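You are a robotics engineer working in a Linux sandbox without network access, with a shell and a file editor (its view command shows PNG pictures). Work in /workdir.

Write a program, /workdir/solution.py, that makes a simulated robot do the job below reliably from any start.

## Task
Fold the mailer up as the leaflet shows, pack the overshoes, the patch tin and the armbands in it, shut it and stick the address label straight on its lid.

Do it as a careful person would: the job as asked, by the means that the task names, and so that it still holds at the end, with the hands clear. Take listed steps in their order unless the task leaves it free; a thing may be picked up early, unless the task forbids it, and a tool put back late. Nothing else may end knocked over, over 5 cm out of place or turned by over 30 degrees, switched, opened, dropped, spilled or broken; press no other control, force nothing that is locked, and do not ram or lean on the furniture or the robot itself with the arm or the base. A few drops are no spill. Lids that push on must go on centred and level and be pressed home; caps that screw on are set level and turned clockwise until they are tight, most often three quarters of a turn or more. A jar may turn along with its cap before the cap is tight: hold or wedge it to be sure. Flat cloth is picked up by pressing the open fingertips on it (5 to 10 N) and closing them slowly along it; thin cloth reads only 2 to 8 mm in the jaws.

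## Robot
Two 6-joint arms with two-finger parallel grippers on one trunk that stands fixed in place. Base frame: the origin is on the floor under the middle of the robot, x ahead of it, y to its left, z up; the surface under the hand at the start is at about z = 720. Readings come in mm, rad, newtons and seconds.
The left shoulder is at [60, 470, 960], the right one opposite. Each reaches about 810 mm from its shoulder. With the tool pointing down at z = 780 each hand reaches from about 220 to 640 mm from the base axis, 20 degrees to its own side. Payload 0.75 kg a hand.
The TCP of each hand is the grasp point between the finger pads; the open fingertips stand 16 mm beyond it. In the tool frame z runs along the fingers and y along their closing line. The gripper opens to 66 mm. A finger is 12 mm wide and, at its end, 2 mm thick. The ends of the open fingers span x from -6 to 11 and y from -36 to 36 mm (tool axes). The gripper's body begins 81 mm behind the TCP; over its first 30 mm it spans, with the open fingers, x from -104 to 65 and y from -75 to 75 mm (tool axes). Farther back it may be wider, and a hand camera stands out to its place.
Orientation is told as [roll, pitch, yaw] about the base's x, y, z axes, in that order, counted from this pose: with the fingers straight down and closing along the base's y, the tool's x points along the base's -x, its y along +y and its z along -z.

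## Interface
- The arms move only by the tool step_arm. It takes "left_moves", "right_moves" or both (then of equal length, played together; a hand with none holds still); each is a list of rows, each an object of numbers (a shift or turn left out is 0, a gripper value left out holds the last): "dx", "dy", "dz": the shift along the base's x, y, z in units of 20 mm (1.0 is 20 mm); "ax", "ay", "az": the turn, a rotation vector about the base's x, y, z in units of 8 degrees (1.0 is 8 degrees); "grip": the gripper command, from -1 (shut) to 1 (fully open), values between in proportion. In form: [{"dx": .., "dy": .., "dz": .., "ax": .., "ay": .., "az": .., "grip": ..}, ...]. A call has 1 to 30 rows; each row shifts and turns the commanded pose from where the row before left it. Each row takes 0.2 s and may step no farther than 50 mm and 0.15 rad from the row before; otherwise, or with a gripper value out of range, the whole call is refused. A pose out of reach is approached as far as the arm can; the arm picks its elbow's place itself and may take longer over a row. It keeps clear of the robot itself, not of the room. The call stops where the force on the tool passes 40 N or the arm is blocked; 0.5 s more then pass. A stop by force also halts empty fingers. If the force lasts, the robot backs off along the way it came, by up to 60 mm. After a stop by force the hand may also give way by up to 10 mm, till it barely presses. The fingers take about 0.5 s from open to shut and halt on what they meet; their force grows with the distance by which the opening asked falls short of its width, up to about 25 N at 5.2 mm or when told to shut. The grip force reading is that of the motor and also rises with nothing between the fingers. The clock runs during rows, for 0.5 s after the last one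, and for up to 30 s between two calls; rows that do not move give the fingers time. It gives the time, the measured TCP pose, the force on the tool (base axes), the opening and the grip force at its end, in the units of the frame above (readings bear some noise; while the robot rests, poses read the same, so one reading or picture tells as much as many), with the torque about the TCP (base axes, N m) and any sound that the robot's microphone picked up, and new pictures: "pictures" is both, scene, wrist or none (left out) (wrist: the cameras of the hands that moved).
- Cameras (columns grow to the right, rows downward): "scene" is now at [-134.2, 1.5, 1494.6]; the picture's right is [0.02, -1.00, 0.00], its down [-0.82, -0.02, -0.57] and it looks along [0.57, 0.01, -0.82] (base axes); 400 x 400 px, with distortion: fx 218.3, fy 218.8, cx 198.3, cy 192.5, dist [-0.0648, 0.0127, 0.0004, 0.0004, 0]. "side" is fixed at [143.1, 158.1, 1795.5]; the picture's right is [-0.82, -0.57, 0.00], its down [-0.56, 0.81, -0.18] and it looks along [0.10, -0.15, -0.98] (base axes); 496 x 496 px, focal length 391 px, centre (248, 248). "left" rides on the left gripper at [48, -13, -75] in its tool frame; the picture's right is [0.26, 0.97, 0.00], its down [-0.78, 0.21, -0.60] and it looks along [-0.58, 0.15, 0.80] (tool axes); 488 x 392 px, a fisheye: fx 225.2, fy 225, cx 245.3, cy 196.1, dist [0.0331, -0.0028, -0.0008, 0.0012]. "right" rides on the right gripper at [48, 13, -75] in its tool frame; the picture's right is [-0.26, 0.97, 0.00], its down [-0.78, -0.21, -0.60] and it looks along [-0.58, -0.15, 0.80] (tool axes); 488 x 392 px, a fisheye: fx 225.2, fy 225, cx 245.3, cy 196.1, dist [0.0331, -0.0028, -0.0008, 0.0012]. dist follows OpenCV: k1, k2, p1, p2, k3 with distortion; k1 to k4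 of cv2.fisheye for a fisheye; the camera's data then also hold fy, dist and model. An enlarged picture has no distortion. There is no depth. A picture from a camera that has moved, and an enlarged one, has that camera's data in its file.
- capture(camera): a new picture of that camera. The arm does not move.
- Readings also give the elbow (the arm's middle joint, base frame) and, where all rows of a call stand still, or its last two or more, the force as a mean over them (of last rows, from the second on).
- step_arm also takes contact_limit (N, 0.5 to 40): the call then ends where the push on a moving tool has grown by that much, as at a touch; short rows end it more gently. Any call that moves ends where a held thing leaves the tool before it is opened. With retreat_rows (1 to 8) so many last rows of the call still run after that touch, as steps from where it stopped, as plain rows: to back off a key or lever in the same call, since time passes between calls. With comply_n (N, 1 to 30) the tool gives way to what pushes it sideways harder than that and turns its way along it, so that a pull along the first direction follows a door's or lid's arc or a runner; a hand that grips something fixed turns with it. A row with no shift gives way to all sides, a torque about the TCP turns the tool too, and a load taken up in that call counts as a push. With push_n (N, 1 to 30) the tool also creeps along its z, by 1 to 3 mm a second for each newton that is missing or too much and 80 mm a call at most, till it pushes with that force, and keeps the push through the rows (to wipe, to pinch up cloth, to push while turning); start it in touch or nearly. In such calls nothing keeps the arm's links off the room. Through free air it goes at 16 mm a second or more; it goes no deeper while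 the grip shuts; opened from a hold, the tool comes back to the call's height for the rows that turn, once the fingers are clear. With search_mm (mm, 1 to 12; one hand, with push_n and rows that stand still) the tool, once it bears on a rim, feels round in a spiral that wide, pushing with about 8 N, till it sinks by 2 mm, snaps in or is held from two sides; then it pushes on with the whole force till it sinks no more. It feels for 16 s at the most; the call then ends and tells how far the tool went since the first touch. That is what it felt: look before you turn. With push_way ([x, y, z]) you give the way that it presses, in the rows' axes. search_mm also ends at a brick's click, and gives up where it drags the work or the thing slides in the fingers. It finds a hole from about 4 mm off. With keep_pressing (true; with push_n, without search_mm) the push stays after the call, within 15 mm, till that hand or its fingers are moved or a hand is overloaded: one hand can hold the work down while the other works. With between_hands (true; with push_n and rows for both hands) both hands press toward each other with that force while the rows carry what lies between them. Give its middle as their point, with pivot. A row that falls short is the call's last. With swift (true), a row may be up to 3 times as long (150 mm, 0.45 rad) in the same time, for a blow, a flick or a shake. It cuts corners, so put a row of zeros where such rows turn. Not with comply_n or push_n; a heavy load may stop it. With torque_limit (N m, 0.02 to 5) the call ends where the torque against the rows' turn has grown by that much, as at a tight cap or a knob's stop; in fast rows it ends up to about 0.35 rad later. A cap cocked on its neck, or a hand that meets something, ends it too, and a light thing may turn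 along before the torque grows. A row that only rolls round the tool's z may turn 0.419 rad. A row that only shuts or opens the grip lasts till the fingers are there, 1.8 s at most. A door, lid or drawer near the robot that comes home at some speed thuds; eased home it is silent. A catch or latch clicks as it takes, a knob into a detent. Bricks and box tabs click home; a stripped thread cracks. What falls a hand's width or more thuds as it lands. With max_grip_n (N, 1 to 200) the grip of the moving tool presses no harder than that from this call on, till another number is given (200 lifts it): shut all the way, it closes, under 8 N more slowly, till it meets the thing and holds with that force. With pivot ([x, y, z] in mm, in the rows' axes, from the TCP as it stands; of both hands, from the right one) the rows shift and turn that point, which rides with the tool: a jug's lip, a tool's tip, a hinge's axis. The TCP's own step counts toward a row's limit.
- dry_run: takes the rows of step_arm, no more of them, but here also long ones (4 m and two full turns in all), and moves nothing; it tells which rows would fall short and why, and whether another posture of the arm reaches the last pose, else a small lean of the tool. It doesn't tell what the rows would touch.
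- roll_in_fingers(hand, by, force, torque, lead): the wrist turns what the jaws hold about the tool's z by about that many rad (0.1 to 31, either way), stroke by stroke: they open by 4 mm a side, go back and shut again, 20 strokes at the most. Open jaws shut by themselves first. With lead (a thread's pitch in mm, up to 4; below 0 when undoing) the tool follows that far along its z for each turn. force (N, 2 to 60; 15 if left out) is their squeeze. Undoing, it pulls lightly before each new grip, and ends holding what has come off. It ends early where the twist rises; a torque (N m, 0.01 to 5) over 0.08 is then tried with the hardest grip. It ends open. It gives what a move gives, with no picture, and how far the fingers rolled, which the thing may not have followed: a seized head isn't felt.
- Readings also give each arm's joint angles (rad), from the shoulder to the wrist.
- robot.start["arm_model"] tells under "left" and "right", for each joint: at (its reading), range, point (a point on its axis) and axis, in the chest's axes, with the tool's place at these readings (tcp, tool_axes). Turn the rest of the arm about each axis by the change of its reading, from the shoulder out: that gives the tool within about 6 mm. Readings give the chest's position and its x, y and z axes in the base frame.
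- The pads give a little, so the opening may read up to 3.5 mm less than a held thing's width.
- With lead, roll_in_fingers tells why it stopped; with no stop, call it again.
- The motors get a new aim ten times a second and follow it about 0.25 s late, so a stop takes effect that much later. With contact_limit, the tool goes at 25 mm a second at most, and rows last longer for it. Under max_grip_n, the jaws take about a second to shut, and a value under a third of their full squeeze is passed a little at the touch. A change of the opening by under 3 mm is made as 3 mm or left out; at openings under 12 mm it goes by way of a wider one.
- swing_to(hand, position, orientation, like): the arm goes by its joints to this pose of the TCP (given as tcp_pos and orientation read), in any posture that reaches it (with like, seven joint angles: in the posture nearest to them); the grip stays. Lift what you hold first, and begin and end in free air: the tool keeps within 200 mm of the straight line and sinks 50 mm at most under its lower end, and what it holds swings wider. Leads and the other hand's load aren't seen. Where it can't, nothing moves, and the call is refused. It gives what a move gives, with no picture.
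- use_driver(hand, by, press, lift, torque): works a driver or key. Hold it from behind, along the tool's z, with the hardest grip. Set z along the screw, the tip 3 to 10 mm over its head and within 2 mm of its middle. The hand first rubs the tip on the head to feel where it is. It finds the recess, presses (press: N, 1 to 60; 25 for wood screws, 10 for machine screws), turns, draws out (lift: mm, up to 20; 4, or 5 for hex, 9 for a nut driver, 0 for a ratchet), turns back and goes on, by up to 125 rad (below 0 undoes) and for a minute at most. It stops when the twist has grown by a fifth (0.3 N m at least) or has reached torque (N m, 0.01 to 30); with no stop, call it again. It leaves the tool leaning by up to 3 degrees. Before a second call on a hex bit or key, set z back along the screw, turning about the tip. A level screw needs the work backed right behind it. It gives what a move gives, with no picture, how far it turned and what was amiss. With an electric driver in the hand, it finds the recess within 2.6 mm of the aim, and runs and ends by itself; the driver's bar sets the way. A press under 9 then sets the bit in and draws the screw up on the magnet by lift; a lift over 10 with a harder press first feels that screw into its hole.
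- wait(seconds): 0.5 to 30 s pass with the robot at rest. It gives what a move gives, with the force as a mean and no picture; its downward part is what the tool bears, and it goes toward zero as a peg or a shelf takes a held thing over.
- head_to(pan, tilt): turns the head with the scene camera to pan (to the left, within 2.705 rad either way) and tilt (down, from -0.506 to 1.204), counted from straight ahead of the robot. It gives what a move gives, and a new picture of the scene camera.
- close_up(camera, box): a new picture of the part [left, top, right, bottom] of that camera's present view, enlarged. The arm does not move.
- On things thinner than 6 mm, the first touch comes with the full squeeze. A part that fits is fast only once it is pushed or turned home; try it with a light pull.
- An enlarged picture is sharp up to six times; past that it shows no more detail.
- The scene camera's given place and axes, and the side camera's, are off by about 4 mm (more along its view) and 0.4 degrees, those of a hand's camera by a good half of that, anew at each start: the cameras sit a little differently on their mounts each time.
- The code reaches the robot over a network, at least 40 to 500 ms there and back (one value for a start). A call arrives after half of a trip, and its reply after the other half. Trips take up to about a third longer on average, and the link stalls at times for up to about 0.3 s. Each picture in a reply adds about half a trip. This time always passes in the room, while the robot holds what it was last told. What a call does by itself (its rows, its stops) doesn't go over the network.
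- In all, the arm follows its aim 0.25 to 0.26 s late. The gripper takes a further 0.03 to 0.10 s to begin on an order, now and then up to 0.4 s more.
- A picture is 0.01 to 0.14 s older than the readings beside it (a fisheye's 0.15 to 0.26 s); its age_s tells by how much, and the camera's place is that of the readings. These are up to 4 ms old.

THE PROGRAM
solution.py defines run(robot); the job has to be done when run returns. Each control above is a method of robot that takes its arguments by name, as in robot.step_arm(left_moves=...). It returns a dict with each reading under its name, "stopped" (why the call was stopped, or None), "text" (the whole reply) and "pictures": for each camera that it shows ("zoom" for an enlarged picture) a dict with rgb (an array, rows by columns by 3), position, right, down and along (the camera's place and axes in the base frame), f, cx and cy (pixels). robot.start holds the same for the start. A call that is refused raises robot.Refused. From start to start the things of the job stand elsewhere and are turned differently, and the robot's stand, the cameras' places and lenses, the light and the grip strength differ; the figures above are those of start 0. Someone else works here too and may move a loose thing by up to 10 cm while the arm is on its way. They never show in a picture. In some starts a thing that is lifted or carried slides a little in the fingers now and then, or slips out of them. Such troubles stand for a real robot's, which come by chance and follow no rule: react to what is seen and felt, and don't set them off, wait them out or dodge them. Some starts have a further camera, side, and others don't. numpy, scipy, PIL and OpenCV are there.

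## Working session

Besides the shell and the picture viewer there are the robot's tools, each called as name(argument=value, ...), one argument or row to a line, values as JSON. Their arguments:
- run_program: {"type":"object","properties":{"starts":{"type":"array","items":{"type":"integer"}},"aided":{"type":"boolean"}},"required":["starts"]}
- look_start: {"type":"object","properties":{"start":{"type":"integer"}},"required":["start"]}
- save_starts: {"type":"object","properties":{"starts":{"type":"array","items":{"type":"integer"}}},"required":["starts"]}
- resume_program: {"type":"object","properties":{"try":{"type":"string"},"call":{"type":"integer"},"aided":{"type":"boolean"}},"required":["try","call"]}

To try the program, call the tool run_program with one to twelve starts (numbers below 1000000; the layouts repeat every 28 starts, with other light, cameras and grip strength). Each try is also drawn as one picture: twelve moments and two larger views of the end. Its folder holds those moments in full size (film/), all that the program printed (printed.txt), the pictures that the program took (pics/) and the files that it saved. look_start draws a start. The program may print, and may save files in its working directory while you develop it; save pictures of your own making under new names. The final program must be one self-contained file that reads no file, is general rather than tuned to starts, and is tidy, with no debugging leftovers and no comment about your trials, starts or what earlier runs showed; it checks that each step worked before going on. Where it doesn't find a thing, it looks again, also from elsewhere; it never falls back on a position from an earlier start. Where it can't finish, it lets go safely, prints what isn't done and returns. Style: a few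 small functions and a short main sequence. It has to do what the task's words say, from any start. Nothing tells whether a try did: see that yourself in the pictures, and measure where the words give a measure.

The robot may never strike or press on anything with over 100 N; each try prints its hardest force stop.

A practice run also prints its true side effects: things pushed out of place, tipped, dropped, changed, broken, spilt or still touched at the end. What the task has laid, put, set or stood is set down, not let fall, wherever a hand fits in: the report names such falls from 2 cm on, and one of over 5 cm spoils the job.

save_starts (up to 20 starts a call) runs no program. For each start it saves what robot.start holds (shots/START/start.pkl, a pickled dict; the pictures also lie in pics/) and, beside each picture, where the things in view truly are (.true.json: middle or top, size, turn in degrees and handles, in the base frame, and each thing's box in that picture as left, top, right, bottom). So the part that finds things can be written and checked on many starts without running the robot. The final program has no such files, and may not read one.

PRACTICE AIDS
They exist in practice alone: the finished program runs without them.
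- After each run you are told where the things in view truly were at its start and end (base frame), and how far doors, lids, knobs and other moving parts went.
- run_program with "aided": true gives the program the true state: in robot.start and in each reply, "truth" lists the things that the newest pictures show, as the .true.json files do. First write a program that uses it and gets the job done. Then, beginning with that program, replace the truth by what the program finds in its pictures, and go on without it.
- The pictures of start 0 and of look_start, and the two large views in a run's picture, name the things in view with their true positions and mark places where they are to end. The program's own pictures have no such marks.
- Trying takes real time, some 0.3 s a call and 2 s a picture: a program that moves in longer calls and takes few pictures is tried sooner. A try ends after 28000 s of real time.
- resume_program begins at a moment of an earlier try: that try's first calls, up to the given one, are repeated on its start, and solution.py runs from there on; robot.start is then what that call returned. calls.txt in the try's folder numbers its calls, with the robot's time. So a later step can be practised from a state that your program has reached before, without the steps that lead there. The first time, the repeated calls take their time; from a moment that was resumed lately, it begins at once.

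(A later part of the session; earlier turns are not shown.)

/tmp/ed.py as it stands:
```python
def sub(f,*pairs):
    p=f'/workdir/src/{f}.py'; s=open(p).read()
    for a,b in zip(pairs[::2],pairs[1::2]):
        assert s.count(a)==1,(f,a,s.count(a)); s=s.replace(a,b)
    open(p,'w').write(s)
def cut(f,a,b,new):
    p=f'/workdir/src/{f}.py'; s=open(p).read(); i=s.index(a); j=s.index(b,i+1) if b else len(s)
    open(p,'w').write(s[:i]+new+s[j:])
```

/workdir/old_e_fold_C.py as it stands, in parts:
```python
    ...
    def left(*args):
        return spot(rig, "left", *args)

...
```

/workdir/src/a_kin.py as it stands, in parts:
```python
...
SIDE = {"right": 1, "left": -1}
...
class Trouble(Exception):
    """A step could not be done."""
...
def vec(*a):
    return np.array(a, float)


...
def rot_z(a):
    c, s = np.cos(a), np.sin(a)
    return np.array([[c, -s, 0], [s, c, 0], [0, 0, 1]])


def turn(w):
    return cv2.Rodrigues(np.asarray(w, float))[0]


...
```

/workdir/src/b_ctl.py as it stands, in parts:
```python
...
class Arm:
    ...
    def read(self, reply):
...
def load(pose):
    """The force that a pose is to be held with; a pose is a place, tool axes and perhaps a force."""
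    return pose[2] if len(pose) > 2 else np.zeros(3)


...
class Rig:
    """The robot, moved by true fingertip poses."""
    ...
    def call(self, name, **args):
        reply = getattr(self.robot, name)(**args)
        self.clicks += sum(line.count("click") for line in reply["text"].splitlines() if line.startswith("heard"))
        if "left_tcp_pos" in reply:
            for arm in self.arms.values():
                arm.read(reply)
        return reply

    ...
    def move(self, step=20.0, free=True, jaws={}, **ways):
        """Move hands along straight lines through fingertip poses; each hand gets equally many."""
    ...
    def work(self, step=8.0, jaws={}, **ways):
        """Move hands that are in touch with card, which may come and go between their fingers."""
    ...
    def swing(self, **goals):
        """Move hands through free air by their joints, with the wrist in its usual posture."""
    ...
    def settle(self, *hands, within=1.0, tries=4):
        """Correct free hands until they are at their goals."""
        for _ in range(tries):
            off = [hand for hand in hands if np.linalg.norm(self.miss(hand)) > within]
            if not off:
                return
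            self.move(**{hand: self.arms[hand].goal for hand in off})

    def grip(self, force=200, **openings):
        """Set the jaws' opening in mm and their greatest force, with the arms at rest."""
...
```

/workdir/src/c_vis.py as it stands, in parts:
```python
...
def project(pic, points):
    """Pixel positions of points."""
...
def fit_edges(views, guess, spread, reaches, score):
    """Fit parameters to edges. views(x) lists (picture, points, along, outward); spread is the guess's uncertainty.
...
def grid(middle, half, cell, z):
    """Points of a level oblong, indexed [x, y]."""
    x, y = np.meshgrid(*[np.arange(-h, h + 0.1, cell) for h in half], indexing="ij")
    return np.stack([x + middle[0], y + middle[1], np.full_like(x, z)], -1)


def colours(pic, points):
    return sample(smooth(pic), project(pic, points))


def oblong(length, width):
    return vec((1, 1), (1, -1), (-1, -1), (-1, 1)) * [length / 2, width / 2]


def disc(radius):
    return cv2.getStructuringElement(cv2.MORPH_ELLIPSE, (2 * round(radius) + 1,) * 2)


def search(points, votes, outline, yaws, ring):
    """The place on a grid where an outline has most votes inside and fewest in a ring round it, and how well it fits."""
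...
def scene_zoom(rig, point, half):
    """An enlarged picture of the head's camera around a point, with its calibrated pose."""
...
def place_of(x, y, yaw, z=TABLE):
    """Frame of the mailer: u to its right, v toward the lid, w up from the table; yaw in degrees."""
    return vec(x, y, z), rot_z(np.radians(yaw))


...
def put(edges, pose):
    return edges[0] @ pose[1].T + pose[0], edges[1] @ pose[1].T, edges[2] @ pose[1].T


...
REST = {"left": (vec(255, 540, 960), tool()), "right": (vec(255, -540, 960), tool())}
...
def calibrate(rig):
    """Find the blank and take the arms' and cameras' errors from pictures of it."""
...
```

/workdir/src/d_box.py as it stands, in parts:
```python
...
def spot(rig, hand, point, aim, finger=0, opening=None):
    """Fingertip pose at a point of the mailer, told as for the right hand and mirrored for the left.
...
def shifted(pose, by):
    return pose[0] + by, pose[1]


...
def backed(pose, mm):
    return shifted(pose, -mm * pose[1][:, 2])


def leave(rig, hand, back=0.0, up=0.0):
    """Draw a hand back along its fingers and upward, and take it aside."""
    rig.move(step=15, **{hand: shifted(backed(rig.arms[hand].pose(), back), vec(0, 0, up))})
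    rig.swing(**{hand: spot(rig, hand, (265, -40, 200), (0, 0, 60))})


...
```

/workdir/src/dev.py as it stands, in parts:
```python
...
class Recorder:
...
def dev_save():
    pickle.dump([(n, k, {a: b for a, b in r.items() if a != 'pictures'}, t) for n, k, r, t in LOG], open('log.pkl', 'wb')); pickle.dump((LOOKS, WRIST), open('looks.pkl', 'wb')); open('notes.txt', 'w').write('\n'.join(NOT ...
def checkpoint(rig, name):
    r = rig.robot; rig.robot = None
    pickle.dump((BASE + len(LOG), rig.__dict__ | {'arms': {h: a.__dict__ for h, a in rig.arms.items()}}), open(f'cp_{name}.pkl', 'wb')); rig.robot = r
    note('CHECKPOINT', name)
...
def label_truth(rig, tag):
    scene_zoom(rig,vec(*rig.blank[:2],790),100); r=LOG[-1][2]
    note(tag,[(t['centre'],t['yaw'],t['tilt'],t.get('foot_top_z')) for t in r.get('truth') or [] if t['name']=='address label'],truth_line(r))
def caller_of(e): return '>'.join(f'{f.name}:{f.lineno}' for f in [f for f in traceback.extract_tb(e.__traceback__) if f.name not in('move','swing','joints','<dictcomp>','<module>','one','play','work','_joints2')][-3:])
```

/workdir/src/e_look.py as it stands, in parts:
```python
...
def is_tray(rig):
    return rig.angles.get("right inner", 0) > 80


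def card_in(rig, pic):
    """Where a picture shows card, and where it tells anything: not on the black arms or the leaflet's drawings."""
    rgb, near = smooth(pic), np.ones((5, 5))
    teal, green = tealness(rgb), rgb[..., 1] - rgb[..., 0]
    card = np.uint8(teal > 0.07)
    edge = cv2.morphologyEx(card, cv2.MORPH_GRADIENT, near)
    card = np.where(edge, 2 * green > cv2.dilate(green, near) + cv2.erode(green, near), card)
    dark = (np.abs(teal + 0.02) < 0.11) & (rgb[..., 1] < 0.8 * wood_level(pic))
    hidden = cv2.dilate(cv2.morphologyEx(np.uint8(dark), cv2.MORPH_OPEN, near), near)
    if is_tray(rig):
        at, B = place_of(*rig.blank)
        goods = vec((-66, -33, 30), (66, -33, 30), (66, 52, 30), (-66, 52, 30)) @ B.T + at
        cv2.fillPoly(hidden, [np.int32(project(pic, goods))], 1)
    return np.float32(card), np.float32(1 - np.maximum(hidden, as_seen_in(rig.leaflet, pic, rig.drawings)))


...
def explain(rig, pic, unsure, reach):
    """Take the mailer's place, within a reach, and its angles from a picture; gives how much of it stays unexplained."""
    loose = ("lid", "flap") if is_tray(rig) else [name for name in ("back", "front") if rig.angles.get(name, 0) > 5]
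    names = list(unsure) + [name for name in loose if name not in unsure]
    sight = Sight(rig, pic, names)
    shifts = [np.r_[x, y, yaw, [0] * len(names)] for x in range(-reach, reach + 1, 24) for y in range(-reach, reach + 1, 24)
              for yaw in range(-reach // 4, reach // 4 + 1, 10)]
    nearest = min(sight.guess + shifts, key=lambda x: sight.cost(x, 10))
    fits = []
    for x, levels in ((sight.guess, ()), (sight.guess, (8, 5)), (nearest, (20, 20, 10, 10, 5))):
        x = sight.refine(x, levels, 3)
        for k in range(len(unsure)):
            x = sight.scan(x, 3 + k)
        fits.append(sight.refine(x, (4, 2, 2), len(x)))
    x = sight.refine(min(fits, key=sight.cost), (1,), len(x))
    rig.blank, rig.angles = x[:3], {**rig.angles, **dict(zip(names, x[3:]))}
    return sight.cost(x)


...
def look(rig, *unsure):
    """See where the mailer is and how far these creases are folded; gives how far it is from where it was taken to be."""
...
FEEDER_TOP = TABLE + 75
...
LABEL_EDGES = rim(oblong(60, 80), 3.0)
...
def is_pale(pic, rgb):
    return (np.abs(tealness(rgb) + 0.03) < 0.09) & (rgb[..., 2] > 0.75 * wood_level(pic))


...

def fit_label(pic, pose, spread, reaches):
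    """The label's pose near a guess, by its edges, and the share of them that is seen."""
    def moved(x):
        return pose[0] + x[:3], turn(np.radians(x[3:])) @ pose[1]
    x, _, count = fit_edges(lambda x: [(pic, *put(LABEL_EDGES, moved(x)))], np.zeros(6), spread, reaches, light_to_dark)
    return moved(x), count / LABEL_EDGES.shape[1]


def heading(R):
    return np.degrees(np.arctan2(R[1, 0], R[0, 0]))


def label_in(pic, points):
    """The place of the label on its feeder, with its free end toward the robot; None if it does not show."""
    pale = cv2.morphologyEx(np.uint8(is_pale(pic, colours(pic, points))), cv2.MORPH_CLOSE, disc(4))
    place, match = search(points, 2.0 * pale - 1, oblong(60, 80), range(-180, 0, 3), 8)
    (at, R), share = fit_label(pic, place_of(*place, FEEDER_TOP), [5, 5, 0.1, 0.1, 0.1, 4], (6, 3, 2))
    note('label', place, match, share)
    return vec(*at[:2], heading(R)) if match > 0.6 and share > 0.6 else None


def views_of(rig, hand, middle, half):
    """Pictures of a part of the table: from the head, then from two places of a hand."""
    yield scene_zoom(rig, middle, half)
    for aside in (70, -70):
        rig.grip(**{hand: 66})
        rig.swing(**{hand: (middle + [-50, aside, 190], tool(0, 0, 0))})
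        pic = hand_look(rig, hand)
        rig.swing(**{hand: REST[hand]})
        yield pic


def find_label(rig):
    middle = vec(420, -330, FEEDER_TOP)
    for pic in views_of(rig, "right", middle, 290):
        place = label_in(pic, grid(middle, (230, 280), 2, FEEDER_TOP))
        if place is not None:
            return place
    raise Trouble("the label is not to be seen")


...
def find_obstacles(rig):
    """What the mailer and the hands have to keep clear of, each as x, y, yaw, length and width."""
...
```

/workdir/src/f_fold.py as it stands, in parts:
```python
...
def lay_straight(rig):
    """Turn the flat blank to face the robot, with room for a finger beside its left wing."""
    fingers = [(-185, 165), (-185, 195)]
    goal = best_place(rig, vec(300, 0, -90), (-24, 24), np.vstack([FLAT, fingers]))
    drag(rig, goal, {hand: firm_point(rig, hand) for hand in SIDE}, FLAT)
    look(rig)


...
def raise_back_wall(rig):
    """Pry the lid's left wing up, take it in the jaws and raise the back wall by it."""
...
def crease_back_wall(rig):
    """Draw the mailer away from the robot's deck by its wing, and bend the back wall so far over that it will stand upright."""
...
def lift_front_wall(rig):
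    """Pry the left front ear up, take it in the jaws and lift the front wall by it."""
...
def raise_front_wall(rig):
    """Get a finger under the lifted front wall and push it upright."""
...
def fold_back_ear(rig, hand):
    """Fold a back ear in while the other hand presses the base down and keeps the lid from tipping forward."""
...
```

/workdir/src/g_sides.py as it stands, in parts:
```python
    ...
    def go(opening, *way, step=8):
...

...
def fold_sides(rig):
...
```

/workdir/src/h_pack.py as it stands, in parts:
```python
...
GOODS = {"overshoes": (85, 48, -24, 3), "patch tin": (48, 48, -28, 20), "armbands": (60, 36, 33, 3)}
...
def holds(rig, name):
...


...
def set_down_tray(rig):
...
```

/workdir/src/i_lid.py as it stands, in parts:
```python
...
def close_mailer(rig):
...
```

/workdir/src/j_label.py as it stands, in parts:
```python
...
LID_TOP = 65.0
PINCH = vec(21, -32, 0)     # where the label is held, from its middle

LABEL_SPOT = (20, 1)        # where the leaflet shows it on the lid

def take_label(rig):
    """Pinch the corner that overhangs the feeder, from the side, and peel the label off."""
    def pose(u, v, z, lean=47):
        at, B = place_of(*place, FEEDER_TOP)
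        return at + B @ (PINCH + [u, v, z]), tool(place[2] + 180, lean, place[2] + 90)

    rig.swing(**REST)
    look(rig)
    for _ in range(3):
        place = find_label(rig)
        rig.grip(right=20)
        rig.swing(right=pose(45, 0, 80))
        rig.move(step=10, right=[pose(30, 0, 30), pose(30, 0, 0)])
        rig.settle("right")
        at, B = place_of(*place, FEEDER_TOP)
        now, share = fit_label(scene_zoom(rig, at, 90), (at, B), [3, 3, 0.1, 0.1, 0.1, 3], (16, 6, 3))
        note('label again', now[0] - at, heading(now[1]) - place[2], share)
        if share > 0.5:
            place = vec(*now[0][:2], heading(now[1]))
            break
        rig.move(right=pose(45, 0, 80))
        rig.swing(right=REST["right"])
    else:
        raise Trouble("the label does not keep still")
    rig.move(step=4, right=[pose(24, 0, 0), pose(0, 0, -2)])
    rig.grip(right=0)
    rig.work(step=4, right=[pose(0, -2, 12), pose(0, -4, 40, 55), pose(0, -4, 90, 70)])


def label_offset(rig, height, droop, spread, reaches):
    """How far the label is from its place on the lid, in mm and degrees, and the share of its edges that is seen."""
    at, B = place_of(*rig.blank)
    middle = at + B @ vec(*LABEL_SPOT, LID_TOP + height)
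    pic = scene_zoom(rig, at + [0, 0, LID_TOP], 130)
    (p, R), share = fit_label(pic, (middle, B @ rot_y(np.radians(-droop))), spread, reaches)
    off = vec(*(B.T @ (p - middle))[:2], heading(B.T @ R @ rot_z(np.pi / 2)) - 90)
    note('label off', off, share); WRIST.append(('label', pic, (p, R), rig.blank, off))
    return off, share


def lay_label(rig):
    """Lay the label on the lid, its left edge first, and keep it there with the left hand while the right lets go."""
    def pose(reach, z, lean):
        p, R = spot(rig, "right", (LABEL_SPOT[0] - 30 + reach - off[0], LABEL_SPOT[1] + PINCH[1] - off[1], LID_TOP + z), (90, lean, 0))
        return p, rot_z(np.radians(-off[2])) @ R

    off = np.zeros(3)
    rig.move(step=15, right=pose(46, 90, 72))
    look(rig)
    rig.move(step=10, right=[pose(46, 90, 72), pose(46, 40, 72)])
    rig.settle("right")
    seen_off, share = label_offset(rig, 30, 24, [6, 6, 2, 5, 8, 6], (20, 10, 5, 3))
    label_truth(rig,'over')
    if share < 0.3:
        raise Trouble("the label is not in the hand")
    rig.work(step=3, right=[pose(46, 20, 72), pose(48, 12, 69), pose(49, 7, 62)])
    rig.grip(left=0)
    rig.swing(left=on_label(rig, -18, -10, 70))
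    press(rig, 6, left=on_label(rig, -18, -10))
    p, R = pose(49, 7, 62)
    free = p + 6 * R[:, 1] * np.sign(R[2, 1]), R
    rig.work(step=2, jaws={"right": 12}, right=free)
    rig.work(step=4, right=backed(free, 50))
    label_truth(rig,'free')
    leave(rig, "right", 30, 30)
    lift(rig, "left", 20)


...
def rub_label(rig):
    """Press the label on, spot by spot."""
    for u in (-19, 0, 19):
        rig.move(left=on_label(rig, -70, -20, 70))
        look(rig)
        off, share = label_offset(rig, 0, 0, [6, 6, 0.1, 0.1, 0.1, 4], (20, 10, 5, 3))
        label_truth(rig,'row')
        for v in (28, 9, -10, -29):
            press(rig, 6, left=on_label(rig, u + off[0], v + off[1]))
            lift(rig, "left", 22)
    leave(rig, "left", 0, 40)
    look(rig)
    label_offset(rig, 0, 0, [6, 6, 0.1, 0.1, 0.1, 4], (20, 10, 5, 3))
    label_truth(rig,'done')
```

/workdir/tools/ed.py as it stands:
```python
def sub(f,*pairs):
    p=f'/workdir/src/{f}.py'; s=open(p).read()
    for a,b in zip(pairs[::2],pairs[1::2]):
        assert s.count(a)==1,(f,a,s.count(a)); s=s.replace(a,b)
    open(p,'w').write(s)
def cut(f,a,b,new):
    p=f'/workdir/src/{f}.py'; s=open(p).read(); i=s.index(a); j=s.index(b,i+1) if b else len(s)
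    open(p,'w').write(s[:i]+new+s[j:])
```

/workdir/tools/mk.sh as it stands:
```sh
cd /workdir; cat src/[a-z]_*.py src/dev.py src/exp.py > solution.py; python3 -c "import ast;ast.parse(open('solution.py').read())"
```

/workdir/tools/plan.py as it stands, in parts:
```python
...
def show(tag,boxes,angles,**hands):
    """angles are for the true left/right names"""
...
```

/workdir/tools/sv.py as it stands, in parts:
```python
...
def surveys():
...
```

```bash
cd /workdir && sh tools/last.sh 'CLEAR' | cut -c1-210; grep -E "over|free|row|done" runs/090_start9/notes.txt | grep '\[(\[' | cut -c1-90
```

```text
runs/090_start9
 | @401,9,721,-91
[383] SEE pack [399. 12. -91.] moved [9. -3. -1.] err [2. 0. -0.] doubt 16 lid:0/ flap:0/
[384] found overshoes [386. 490. 96.] 0.61
[389] at hand overshoes [4. -4. -4.] 0.77
[393] grasp 91.34409379716662 [3.5 -0.7 1.1] 47.0 | Lbaea=90 Lfrea=90 Linwa=97 Lliwi=3 Louwa=90 Lwato=82 frwa=90
[396] SEE approach [399. 12. -91.] moved [-0. 0. 0.] err [2. 0. -0.] doubt 16 lid:0/0.1 flap:-0/0.1
[403] at hand overshoes [-2. 0. -4.] 0.6
[405] ('laid', np.float64(-2.3912503736115496)) [-24.6 5. 8.1] [-6.7 10.1 8. ] 47.0 | Rbaea=90 Rfrea=90 Rinwa=99 Rouwa=90 Rwato=80 bawa=89
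[411] at hand overshoes [10. -4. 4.] 0.71
[411] lies [25.8 3.5] 94.11476593396891 | 
[415] SEE pack [399. 12. -91.] moved [0. 0. 0.] err [2. 0. -0.] doubt 16 lid:0/ flap:-0/
[416] found patch tin [412. 394. 0.] 0.79
[421] at hand patch tin [0. -2. 0.] 0.8
[424] grasp 60.0 [3.7 -1.4 -0. ] 46.1 | 
[427] SEE approach [399. 12. -91.] moved [-0. 0. -0.] err [2. 0. -0.] doubt 17 lid:-0/0.1 flap:-0/0.1
[432] at hand patch tin [0. 0. 0.] 0.64
[434] ('laid', np.float64(0.31089347875206796)) [-27.4 1.3 23.9] [6.4 -10.9 9. ] 46.1 | 
[440] at hand patch tin [12. 0. 0.] 0.8
[440] lies [30. 6.5] 89.83031808681456 | 
[444] SEE pack [399. 12. -91.] moved [0. -0. 0.] err [2. 0. -0.] doubt 17 lid:0/ flap:-0/
[445] found armbands [414. 316. 12.] 0.79
[451] at hand armbands [2. 0. 2.] 0.79
[454] grasp 13.509388918133311 [3.5 -1.1 1.8] 34.8 | 
[457] SEE approach [399. 12. -91.] moved [-0. 0. -0.] err [2. 0. -0.] doubt 18 lid:0/0.1 flap:-0/0.1
[462] at hand armbands [2. 8. -24.] 0.51
[464] ('laid', np.float64(2.271523678349502)) [31.9 2.4 8.5] [-11.1 16.2 8.4] 34.8 | 
[470] at hand armbands [8. 0. 0.] 0.77
[470] lies [-30.7 1.9] 90.17905744534369 | 
[474] SEE look [401. 11. -91.] moved [1. -1. 0.] err [2. -0. -0.] doubt 18 lid:0/0.1 flap:-0/0.1
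[474] CHECKPOINT packed | 
[477] SEE approach [401. 11. -91.] moved [0. 0. 0.] err [2. 0. -0.] doubt 11 lid:0/0.1 flap:-1/0.1
[480] side taken [88.4 -21.3 48.6] [0.2 7. 8.5] 8.4 |  | 
[482] SEE close_mailer [401. 11. -90.] moved [0. 0. 0.] err [2. 0. -0.] doubt 10 lid:0/0.1 flap:-0/
[486] flap taken [59.1 54.5 201.7] [-5.5 3.7 4.3] 1.7 | 
[489] flap bent [58.3 23.7 152.3] [-6.8 -0.2 4.2] 2.0 | Lliwi=-6 li=2 tufl=118 @404,7,721,-91 | tufl=69 @401,7,721,-90
[496] SEE crease_flap [400. 10. -90.] moved [-1. -1. 0.] err [2. 0. -1.] doubt 29 flap:68/69.0 lid:2/1.0
[501] wing [43.8 32.4 115.1] [-5.8 6.8 4.3] 0.0 | Lliwi=151 li=-3 | li=-1
[506] SEE fold_wing [400. 9. -90.] moved [1. -1. 0.] err [2. 0. -1.] doubt 19 left wing:90/ lid:-1/-1.4 flap:68/69.0 | Lliwi=88 @405,5,721,-90
[513] SEE approach [403. 8. -90.] moved [2. -1. -0.] err [1. 0. -1.] doubt 16 lid:-1/-1.4 flap:68/69.0
[516] side taken [87.3 -20.5 50.5] [7.1 -15.6 5.1] 8.4 | @405,3,722,-90 | 
[518] SEE close_mailer [404. 6. -90.] moved [1. -2. 0.] err [2. -0. -0.] doubt 14 lid:-1/-1.3 flap:68/68.9
[523] wing [42. 31.3 117.8] [-8.1 -8. 5.1] 0.0 | Rliwi=152 li=-3 @404,5,722,-91 | li=-1
[528] SEE fold_wing [402. 8. -90.] moved [-2. 2. -1.] err [1. -1. 0.] doubt 14 right wing:90/ lid:-2/-1.4 flap:68/68.9 | Rliwi=89
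[533] SEE close_mailer [403. 7. -91.] moved [1. -1. -0.] err [1. -0. -0.] doubt 21 lid:-1/ flap:67/
[533] CHECKPOINT wings | 
[536] SEE approach [403. 7. -91.] moved [1. 0. -0.] err [2. -0. -1.] doubt 26 lid:-1/-1.2 flap:67/68.9
[539] 10 [-0.5 38.5 148.7] [-5.4 -5.3 6.7] 38.3 | bawa=91 li=10 tufl=115
[541] 25 [1.2 20.8 120. ] [18.2 24.4 6.2] 38.6 | li=30 tufl=128
[543] 40 [1.9 3.3 104.2] [11.9 19.6 5. ] 38.6 | li=51 tufl=123
[545] TEXT ['stopped in row 4 (right hand): the held thing left the tool; the commanded ']
[546] 52 [6.8 -6.3 88. ] [5.4 11.6 -3. ] 37.4 | li=68 @405,0,721,-90
[548] 61 [7. -9.2 79.4] [10.1 19.9 -1. ] 37.4 | li=76 tufl=120
[550] 68 [4.8 -9.2 78.3] [7.2 13. 1.5] 37.7 | tufl=118 @406,2,721,-90
[552] opened [2.4 -15. 82.5] [-13.3 -20.2 0.6] 65.5 | tufl=101
[555] pressed [3.3 -18.1 62.1] [5. 6.6 13.2] 66.1 | li=91 tufl=88
[557] free [2.9 -20.6 137.1] [-1.4 -3.6 -8.1] 65.5 | @403,-1,721,-89 | 
[562] SEE shut_lid [401. 1. -89.] moved [-2. -6. 2.] err [2. -0. -0.] doubt 35 lid:119/ flap:90/
[562] CHECKPOINT shut | 
[565] SEE take_label [401. 1. -89.] moved [-0. 0. 0.] err [1. -0. -0.] doubt 29 lid:119/ flap:90/
[566] label [368. -260. -120.] 0.8245116 1.0
[572] label again [-0.3 -0.2 0. ] 0.07242715175513581 1.0
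[575] CHECKPOINT label | 
[577] SEE lay_label [401. 1. -89.] moved [-0. 0. -0.] err [1. -0. -0.] doubt 156 lid:150/91.3 flap:90/88.3
[583] label off [5.1 3.8 -14.4] 0.8804347826086957
[584] over [([410.0, -27.0, 816.0], -102.0, 24, [802.0, 830.0])] 
[592] free [([408.0, -26.0, 787.0], -101.0, 8, [782.0, 793.0])]  | 
[597] SEE rub_label [401. 1. -89.] moved [0. -0. 0.] err [2. -1. -0.] doubt 119 lid:158/91.5 flap:90/88.1
[598] label off [4.5 1. -11.4] 0.782608695652174
[599] row [([408.0, -26.0, 784.0], -100.0, 3, [782.0, 786.0])]  | @405,-1,721,-89
[613] SEE rub_label [402. 1. -89.] moved [1. 0. -0.] err [1. -0. -1.] doubt 120 lid:159/91.5 flap:90/88.1
[614] label off [4.6 1.2 -11.4] 0.782608695652174
[615] row [([409.0, -26.0, 784.0], -101.0, 3, [782.0, 786.0])]  | 
[629] SEE rub_label [403. 2. -89.] moved [0. 0. -0.] err [1. 0. -1.] doubt 116 lid:157/91.5 flap:90/88.1
[630] label off [4.5 1.1 -11.3] 0.782608695652174
[631] row [([409.0, -26.0, 784.0], -101.0, 3, [782.0, 786.0])]  | @403,2,721,-89
[646] SEE rub_label [400. 5. -89.] moved [-2. 3. 0.] err [1. 0. -0.] doubt 102 lid:158/ flap:90/
[647] label off [4.5 1.2 -11.4] 0.782608695652174
[648] done [([407.0, -22.0, 784.0], -101.0, 3, [782.0, 786.0])] 
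[584] over [([410.0, -27.0, 816.0], -102.0, 24, [802.0, 830.0])] Rwato=81 li=91 Rliwi=89 R
[592] free [([408.0, -26.0, 787.0], -101.0, 8, [782.0, 793.0])] li=92 Rwato=81 tufl=88 frw
[599] row [([408.0, -26.0, 784.0], -100.0, 3, [782.0, 786.0])] Lwato=82 li=92 Lliwi=89 Lin
[615] row [([409.0, -26.0, 784.0], -101.0, 3, [782.0, 786.0])] Lwato=82 li=92 Lliwi=89 Lin
[631] row [([409.0, -26.0, 784.0], -101.0, 3, [782.0, 786.0])] Lwato=82 li=92 Lliwi=89 Lin
[648] done [([407.0, -22.0, 784.0], -101.0, 3, [782.0, 786.0])] Lwato=82 Rwato=81 Louwa=90
```

View /workdir/runs/090_start9/film.png

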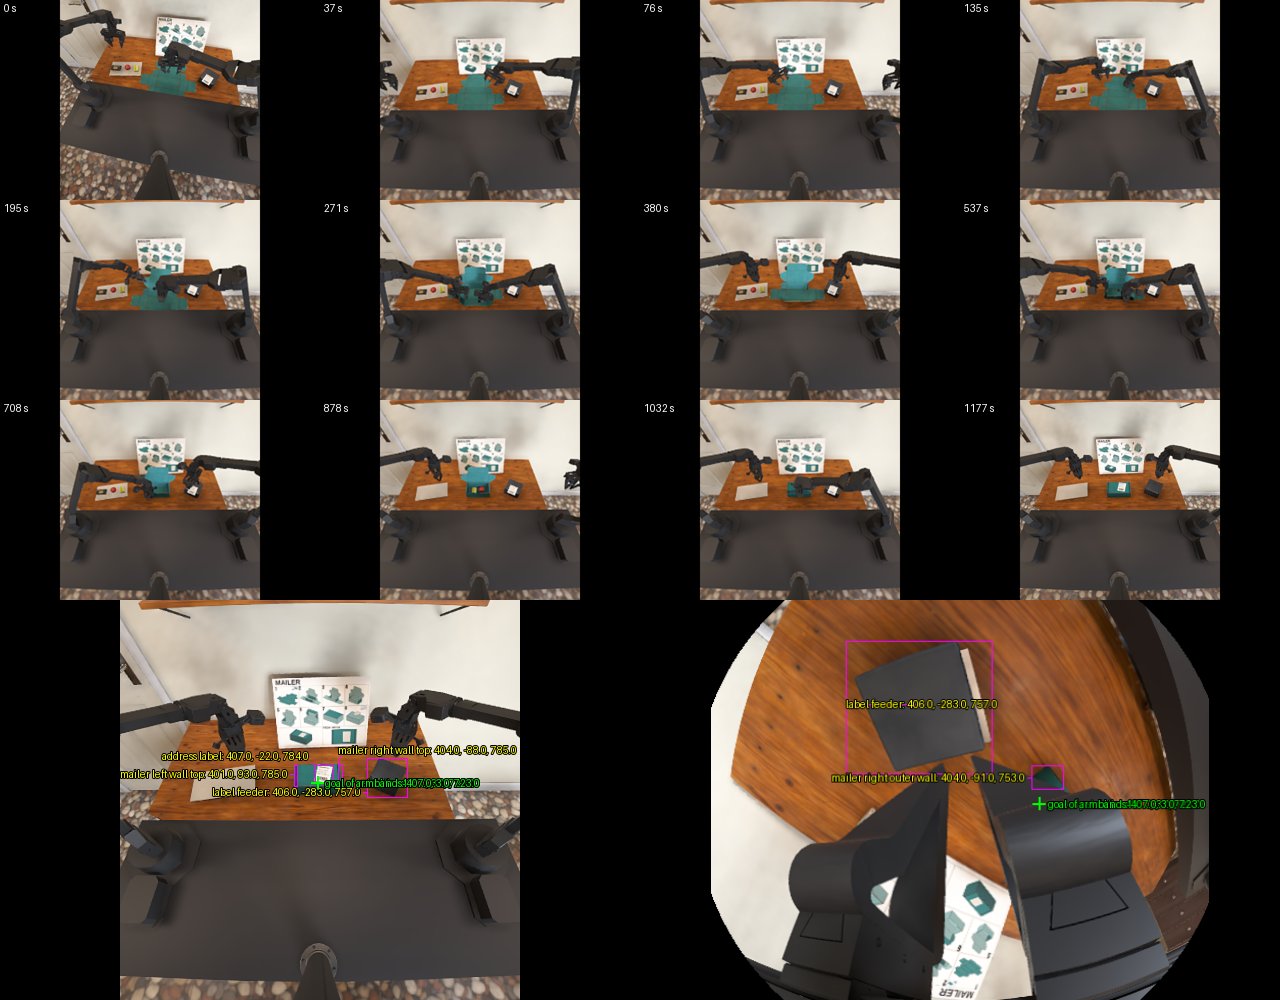

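```bash
cd /workdir && cat > /tmp/e.py <<'E'
exec(open('/workdir/tools/ed.py').read())
cut('e_look','def fit_label(','def heading','')
cut('e_look','def label_in(','def views_of','''def label_in(pic, points, yaws, droop=0.0):
    """The label's place on a level grid, by its edges; it may droop to its left. None if it does not show."""
    def pose(x):
        return vec(x[0], x[1], points[0, 0, 2]), rot_z(np.radians(x[2])) @ turn(np.radians([x[3], x[4], 0]))

    pale = cv2.morphologyEx(np.uint8(is_pale(pic, colours(pic, points))), cv2.MORPH_CLOSE, disc(4))
    place, match = search(points, 2.0 * pale - 1, oblong(60, 80), yaws, 8)
    x, _, count = fit_edges(lambda x: [(pic, *put(LABEL_EDGES, pose(x)))], np.r_[place, 0, -droop], [5, 5, 6] + [0.1 + droop / 4] * 2,
                            (12, 6, 3, 2), light_to_dark)
    note('label', x, round(match, 2), round(count / LABEL_EDGES.shape[1], 2))
    return x[:3] if match > 0.4 and count > 0.5 * LABEL_EDGES.shape[1] else None


''')
sub('e_look','grid(middle, (230, 280), 2, FEEDER_TOP))','grid(middle, (230, 280), 2, FEEDER_TOP), range(-180, 0, 3))',
 '''def find_label(rig):
''','''def find_label(rig):
    """The place of the label on its feeder, with its free end toward the robot."""
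''',
 '''    loose = ("lid", "flap") if is_tray(rig) else [name for name in ("back", "front") if rig.angles.get(name, 0) > 5]
''','''    loose = [name for name in ("back", "front") if rig.angles.get(name, 0) > 5]
    if is_tray(rig):
        loose = ["lid", "flap"] if rig.angles.get("lid", 0) < 70 else []
''',
 '''        goods = vec((-66, -33, 30), (66, -33, 30), (66, 52, 30), (-66, 52, 30)) @ B.T + at
        cv2.fillPoly(hidden, [np.int32(project(pic, goods))], 1)
''','''        middle = vec((-70, -47, 65), (70, -47, 65), (70, 47, 65), (-70, 47, 65), (70, -47, 30), (-70, -47, 30)) @ B.T + at
        cv2.fillConvexPoly(hidden, cv2.convexHull(np.int32(project(pic, middle))), 1)
''')
sub('j_label','''        at, B = place_of(*place, FEEDER_TOP)
        now, share = fit_label(scene_zoom(rig, at, 90), (at, B), [3, 3, 0.1, 0.1, 0.1, 3], (16, 6, 3))
        note('label again', now[0] - at, heading(now[1]) - place[2], share)
        if share > 0.5:
            place = vec(*now[0][:2], heading(now[1]))
            break
''','''        at = vec(*place[:2], FEEDER_TOP)
        now = label_in(scene_zoom(rig, at, 90), grid(at, (70, 70), 2, FEEDER_TOP), place[2] + np.arange(-15, 16, 3))
        if now is not None and np.abs(now - place).max() < 10:
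            place = now
            break
''','''    rig.grip(right=0)
    rig.work(step=4, right=[pose(0, -2, 12), pose(0, -4, 40, 55), pose(0, -4, 90, 70)])
''','''    rig.grip(right=0)
    label_truth(rig,('pinched', place_of(*place)[1].T @ (rig.arms['right'].pose()[0] - at)))
    rig.work(step=4, right=[pose(0, -2, 12), pose(0, -4, 40, 55), pose(0, -4, 90, 70)])
    label_truth(rig,'peeled')
''')
cut('j_label','def label_offset(','    rig.work(step=3, right=[pose(46, 20, 72)','''def label_offset(rig, height, droop):
    """How far the label is from its place on the lid, in mm and degrees."""
    at, B = place_of(*rig.blank)
    middle = at + B @ vec(*LABEL_SPOT, LID_TOP + height)
    pic = scene_zoom(rig, at + [0, 0, LID_TOP], 130)
    place = label_in(pic, grid(middle, (80, 80), 2, middle[2]), rig.blank[2] + np.arange(-60, 61, 3), droop)
    if place is None:
        raise Trouble("the label does not show at the lid")
    off = vec(*(place[:2] - middle[:2]) @ B[:2, :2], place[2] - rig.blank[2])
    note('label off', off); WRIST.append(('label', pic, place, rig.blank, off))
    return off


def lay_label(rig):
    """Lay the label on the lid, its left edge first, and keep it there with the left hand while the right lets go."""
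    def pose(reach, z, lean):
        u, v, _ = vec(*LABEL_SPOT, 0) + shift + rot_z(np.radians(twist)) @ vec(reach - 30, PINCH[1], 0)
        return spot(rig, "right", (u, v, LID_TOP + z), (90 + twist, lean, twist))

    shift, twist = np.zeros(3), 0.0
    rig.move(step=15, right=pose(46, 90, 72))
    look(rig)
    for _ in range(4):
        rig.move(step=10, right=pose(46, 42, 72))
        rig.settle("right")
        off = label_offset(rig, 30, 24) - SAG
        label_truth(rig,'over')
        shift, twist = rot_z(np.radians(-off[2])) @ (shift - [*off[:2], 0]), twist - off[2]
        if abs(off[2]) < 1.5:
            break
''')
sub('j_label','off, share = label_offset(rig, 0, 0, [6, 6, 0.1, 0.1, 0.1, 4], (20, 10, 5, 3))','off = label_offset(rig, 0, 0)',
 '    label_offset(rig, 0, 0, [6, 6, 0.1, 0.1, 0.1, 4], (20, 10, 5, 3))','    label_offset(rig, 0, 0)',
 'LABEL_SPOT = (20, 1)  ','SAG = vec(0.5, 2, -2.8)     # by how much a label that sags from its corner seems shifted and turned\nLABEL_SPOT = (20, 1)  ')
sub('b_ctl','''        reply = getattr(self.robot, name)(**args)
''','''        try:
            reply = getattr(self.robot, name)(**args)
        except self.robot.Refused as why:
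            raise Trouble(f"{name} was refused: {why}")
''')
E
python3 /tmp/e.py; cat > src/k_main.py <<'E'
# ---------------------------------------------------------------- the job

def withdraw(rig):
    """Let go of the card and take both hands to rest."""
    for hand, arm in rig.arms.items():
        if np.linalg.norm(arm.pose()[0] - REST[hand][0]) > 30:
            try:
                rig.work(**{hand: arm.pose()})
                if arm.opening < 60 and 0.8 < arm.gap and not any(holds(rig, name) for name in GOODS if hand == "left"):
                    rig.grip(**{hand: 66})
                rig.work(step=10, **{hand: [shifted(backed(arm.pose(), back), vec(0, 0, up)) for back, up in ((35, 5), (50, 70))]})
            except Trouble:
                pass
            rig.swing(**{hand: REST[hand]})


def attempt(rig, step, *args):
    """Do a step, and anew from a safe pose if it goes wrong."""
    for _ in range(2):
        try:
            return step(rig, *args)
        except Trouble as why:
            print(f"{step.__name__}: {why}; trying again"); note('AGAIN', caller_of(why), why)
            withdraw(rig)
            look(rig)
    return step(rig, *args)


def need(rig, **least):
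    """Make sure that creases stand at least at these angles."""
    for name, angle in least.items():
        if rig.angles.get(name, 0) < angle:
            raise Trouble(f"the {name} stands at only {rig.angles.get(name, 0):.0f} degrees")

E
cat > src/exp.py <<'E'
def run(robot):
    robot=Recorder(robot)
    try:
        rig=Rig(robot); rig.angles={}
        rig.blank=calibrate(rig); find_obstacles(rig); checkpoint(rig,'cal')
        lay_straight(rig); checkpoint(rig,'straight')
        raise_back_wall(rig); crease_back_wall(rig); need(rig,back=68); checkpoint(rig,'back')
        lift_front_wall(rig); raise_front_wall(rig); need(rig,front=30); checkpoint(rig,'front')
        for hand in SIDE: fold_back_ear(rig,hand); need(rig,**{hand+' back ear':60})
        checkpoint(rig,'ears')
        fold_sides(rig)
        set_down_tray(rig)
        for name in GOODS: attempt(rig,pack,name)
        leave(rig,'left'); look(rig)
        checkpoint(rig,'packed')
        close_mailer(rig)
        take_label(rig); checkpoint(rig,'label'); lay_label(rig); rub_label(rig); print('DONE')
    except Exception as e: print(caller_of(e), repr(e)[:150]); note(traceback.format_exc())
    finally: dev_save()
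E
cp src/exp.py src/full.txt
sed -i "s/scene_zoom(rig,vec(\*rig.blank\[:2\],790),100); r=LOG\[-1\]\[2\]/if not AIDED: return\n    scene_zoom(rig,vec(*rig.arms['right'].pose()[0][:2],790) if 'pe' in str(tag) or 'pin' in str(tag) else vec(*rig.blank[:2],790),100); r=LOG[-1][2]/" src/dev.py
sh tools/mk.sh; cat > /tmp/a.py <<'E'
exec(open('/workdir/tools/sv.py').read())
def note(*a): print('   ',*a)
L,W=pickle.load(open('/workdir/runs/090_start9/looks.pkl','rb'))
for k,w in enumerate(x for x in W if x[0]=='label'):
    at,B=place_of(*w[3]); h=30 if k==0 else 0; middle=at+B@vec(20,1,65+h)
    p=label_in(w[1],grid(middle,(80,80),2,middle[2]),w[3][2]+np.arange(-60,61,3),24 if k==0 else 0)
    print(w[4],(p[:2]-middle[:2])@B[:2,:2],p[2]-w[3][2])
for k,D in list(surveys().items())[:5]: label_in(D['labelwide'],grid((430,-330),(220,250),2,FEEDER_TOP),range(-180,0,3))
E
python3 /tmp/a.py
```

```text
    label [ 406.7  -23.7 -102.7   -0.9  -24.2] 0.64 0.91
[  5.1   3.8 -14.4] [5.2 4.4] -14.1226683710793
    label [ 403.6  -23.4 -100.     0.     0. ] 0.85 0.78
[  4.5   1.  -11.4] [4.5 0.9] -11.516761000003868
    label [ 404.9  -23.2 -100.4    0.     0. ] 0.84 0.78
[  4.6   1.2 -11.4] [4.6 1. ] -11.466763940331631
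    label [ 404.9  -22.9 -100.5    0.     0. ] 0.84 0.78
[  4.5   1.1 -11.3] [4.5 0.9] -11.400262739004006
    label [ 402.8  -19.7 -100.3    0.     0. ] 0.84 0.78
[  4.5   1.2 -11.4] [4.5 1.1] -11.52263704077781
    label [ 448.2 -226.1  -78.6    0.    -0. ] 0.85 1.0
    label [ 396.5 -395.7  -88.8    0.    -0. ] 0.81 0.97
    label [ 342.7 -401.2 -124.7    0.    -0. ] 0.81 1.0
    label [ 323.3 -279.4 -102.1    0.    -0. ] 0.85 1.0
    label [ 352.2 -233.3  -82.2    0.    -0. ] 0.84 1.0
```

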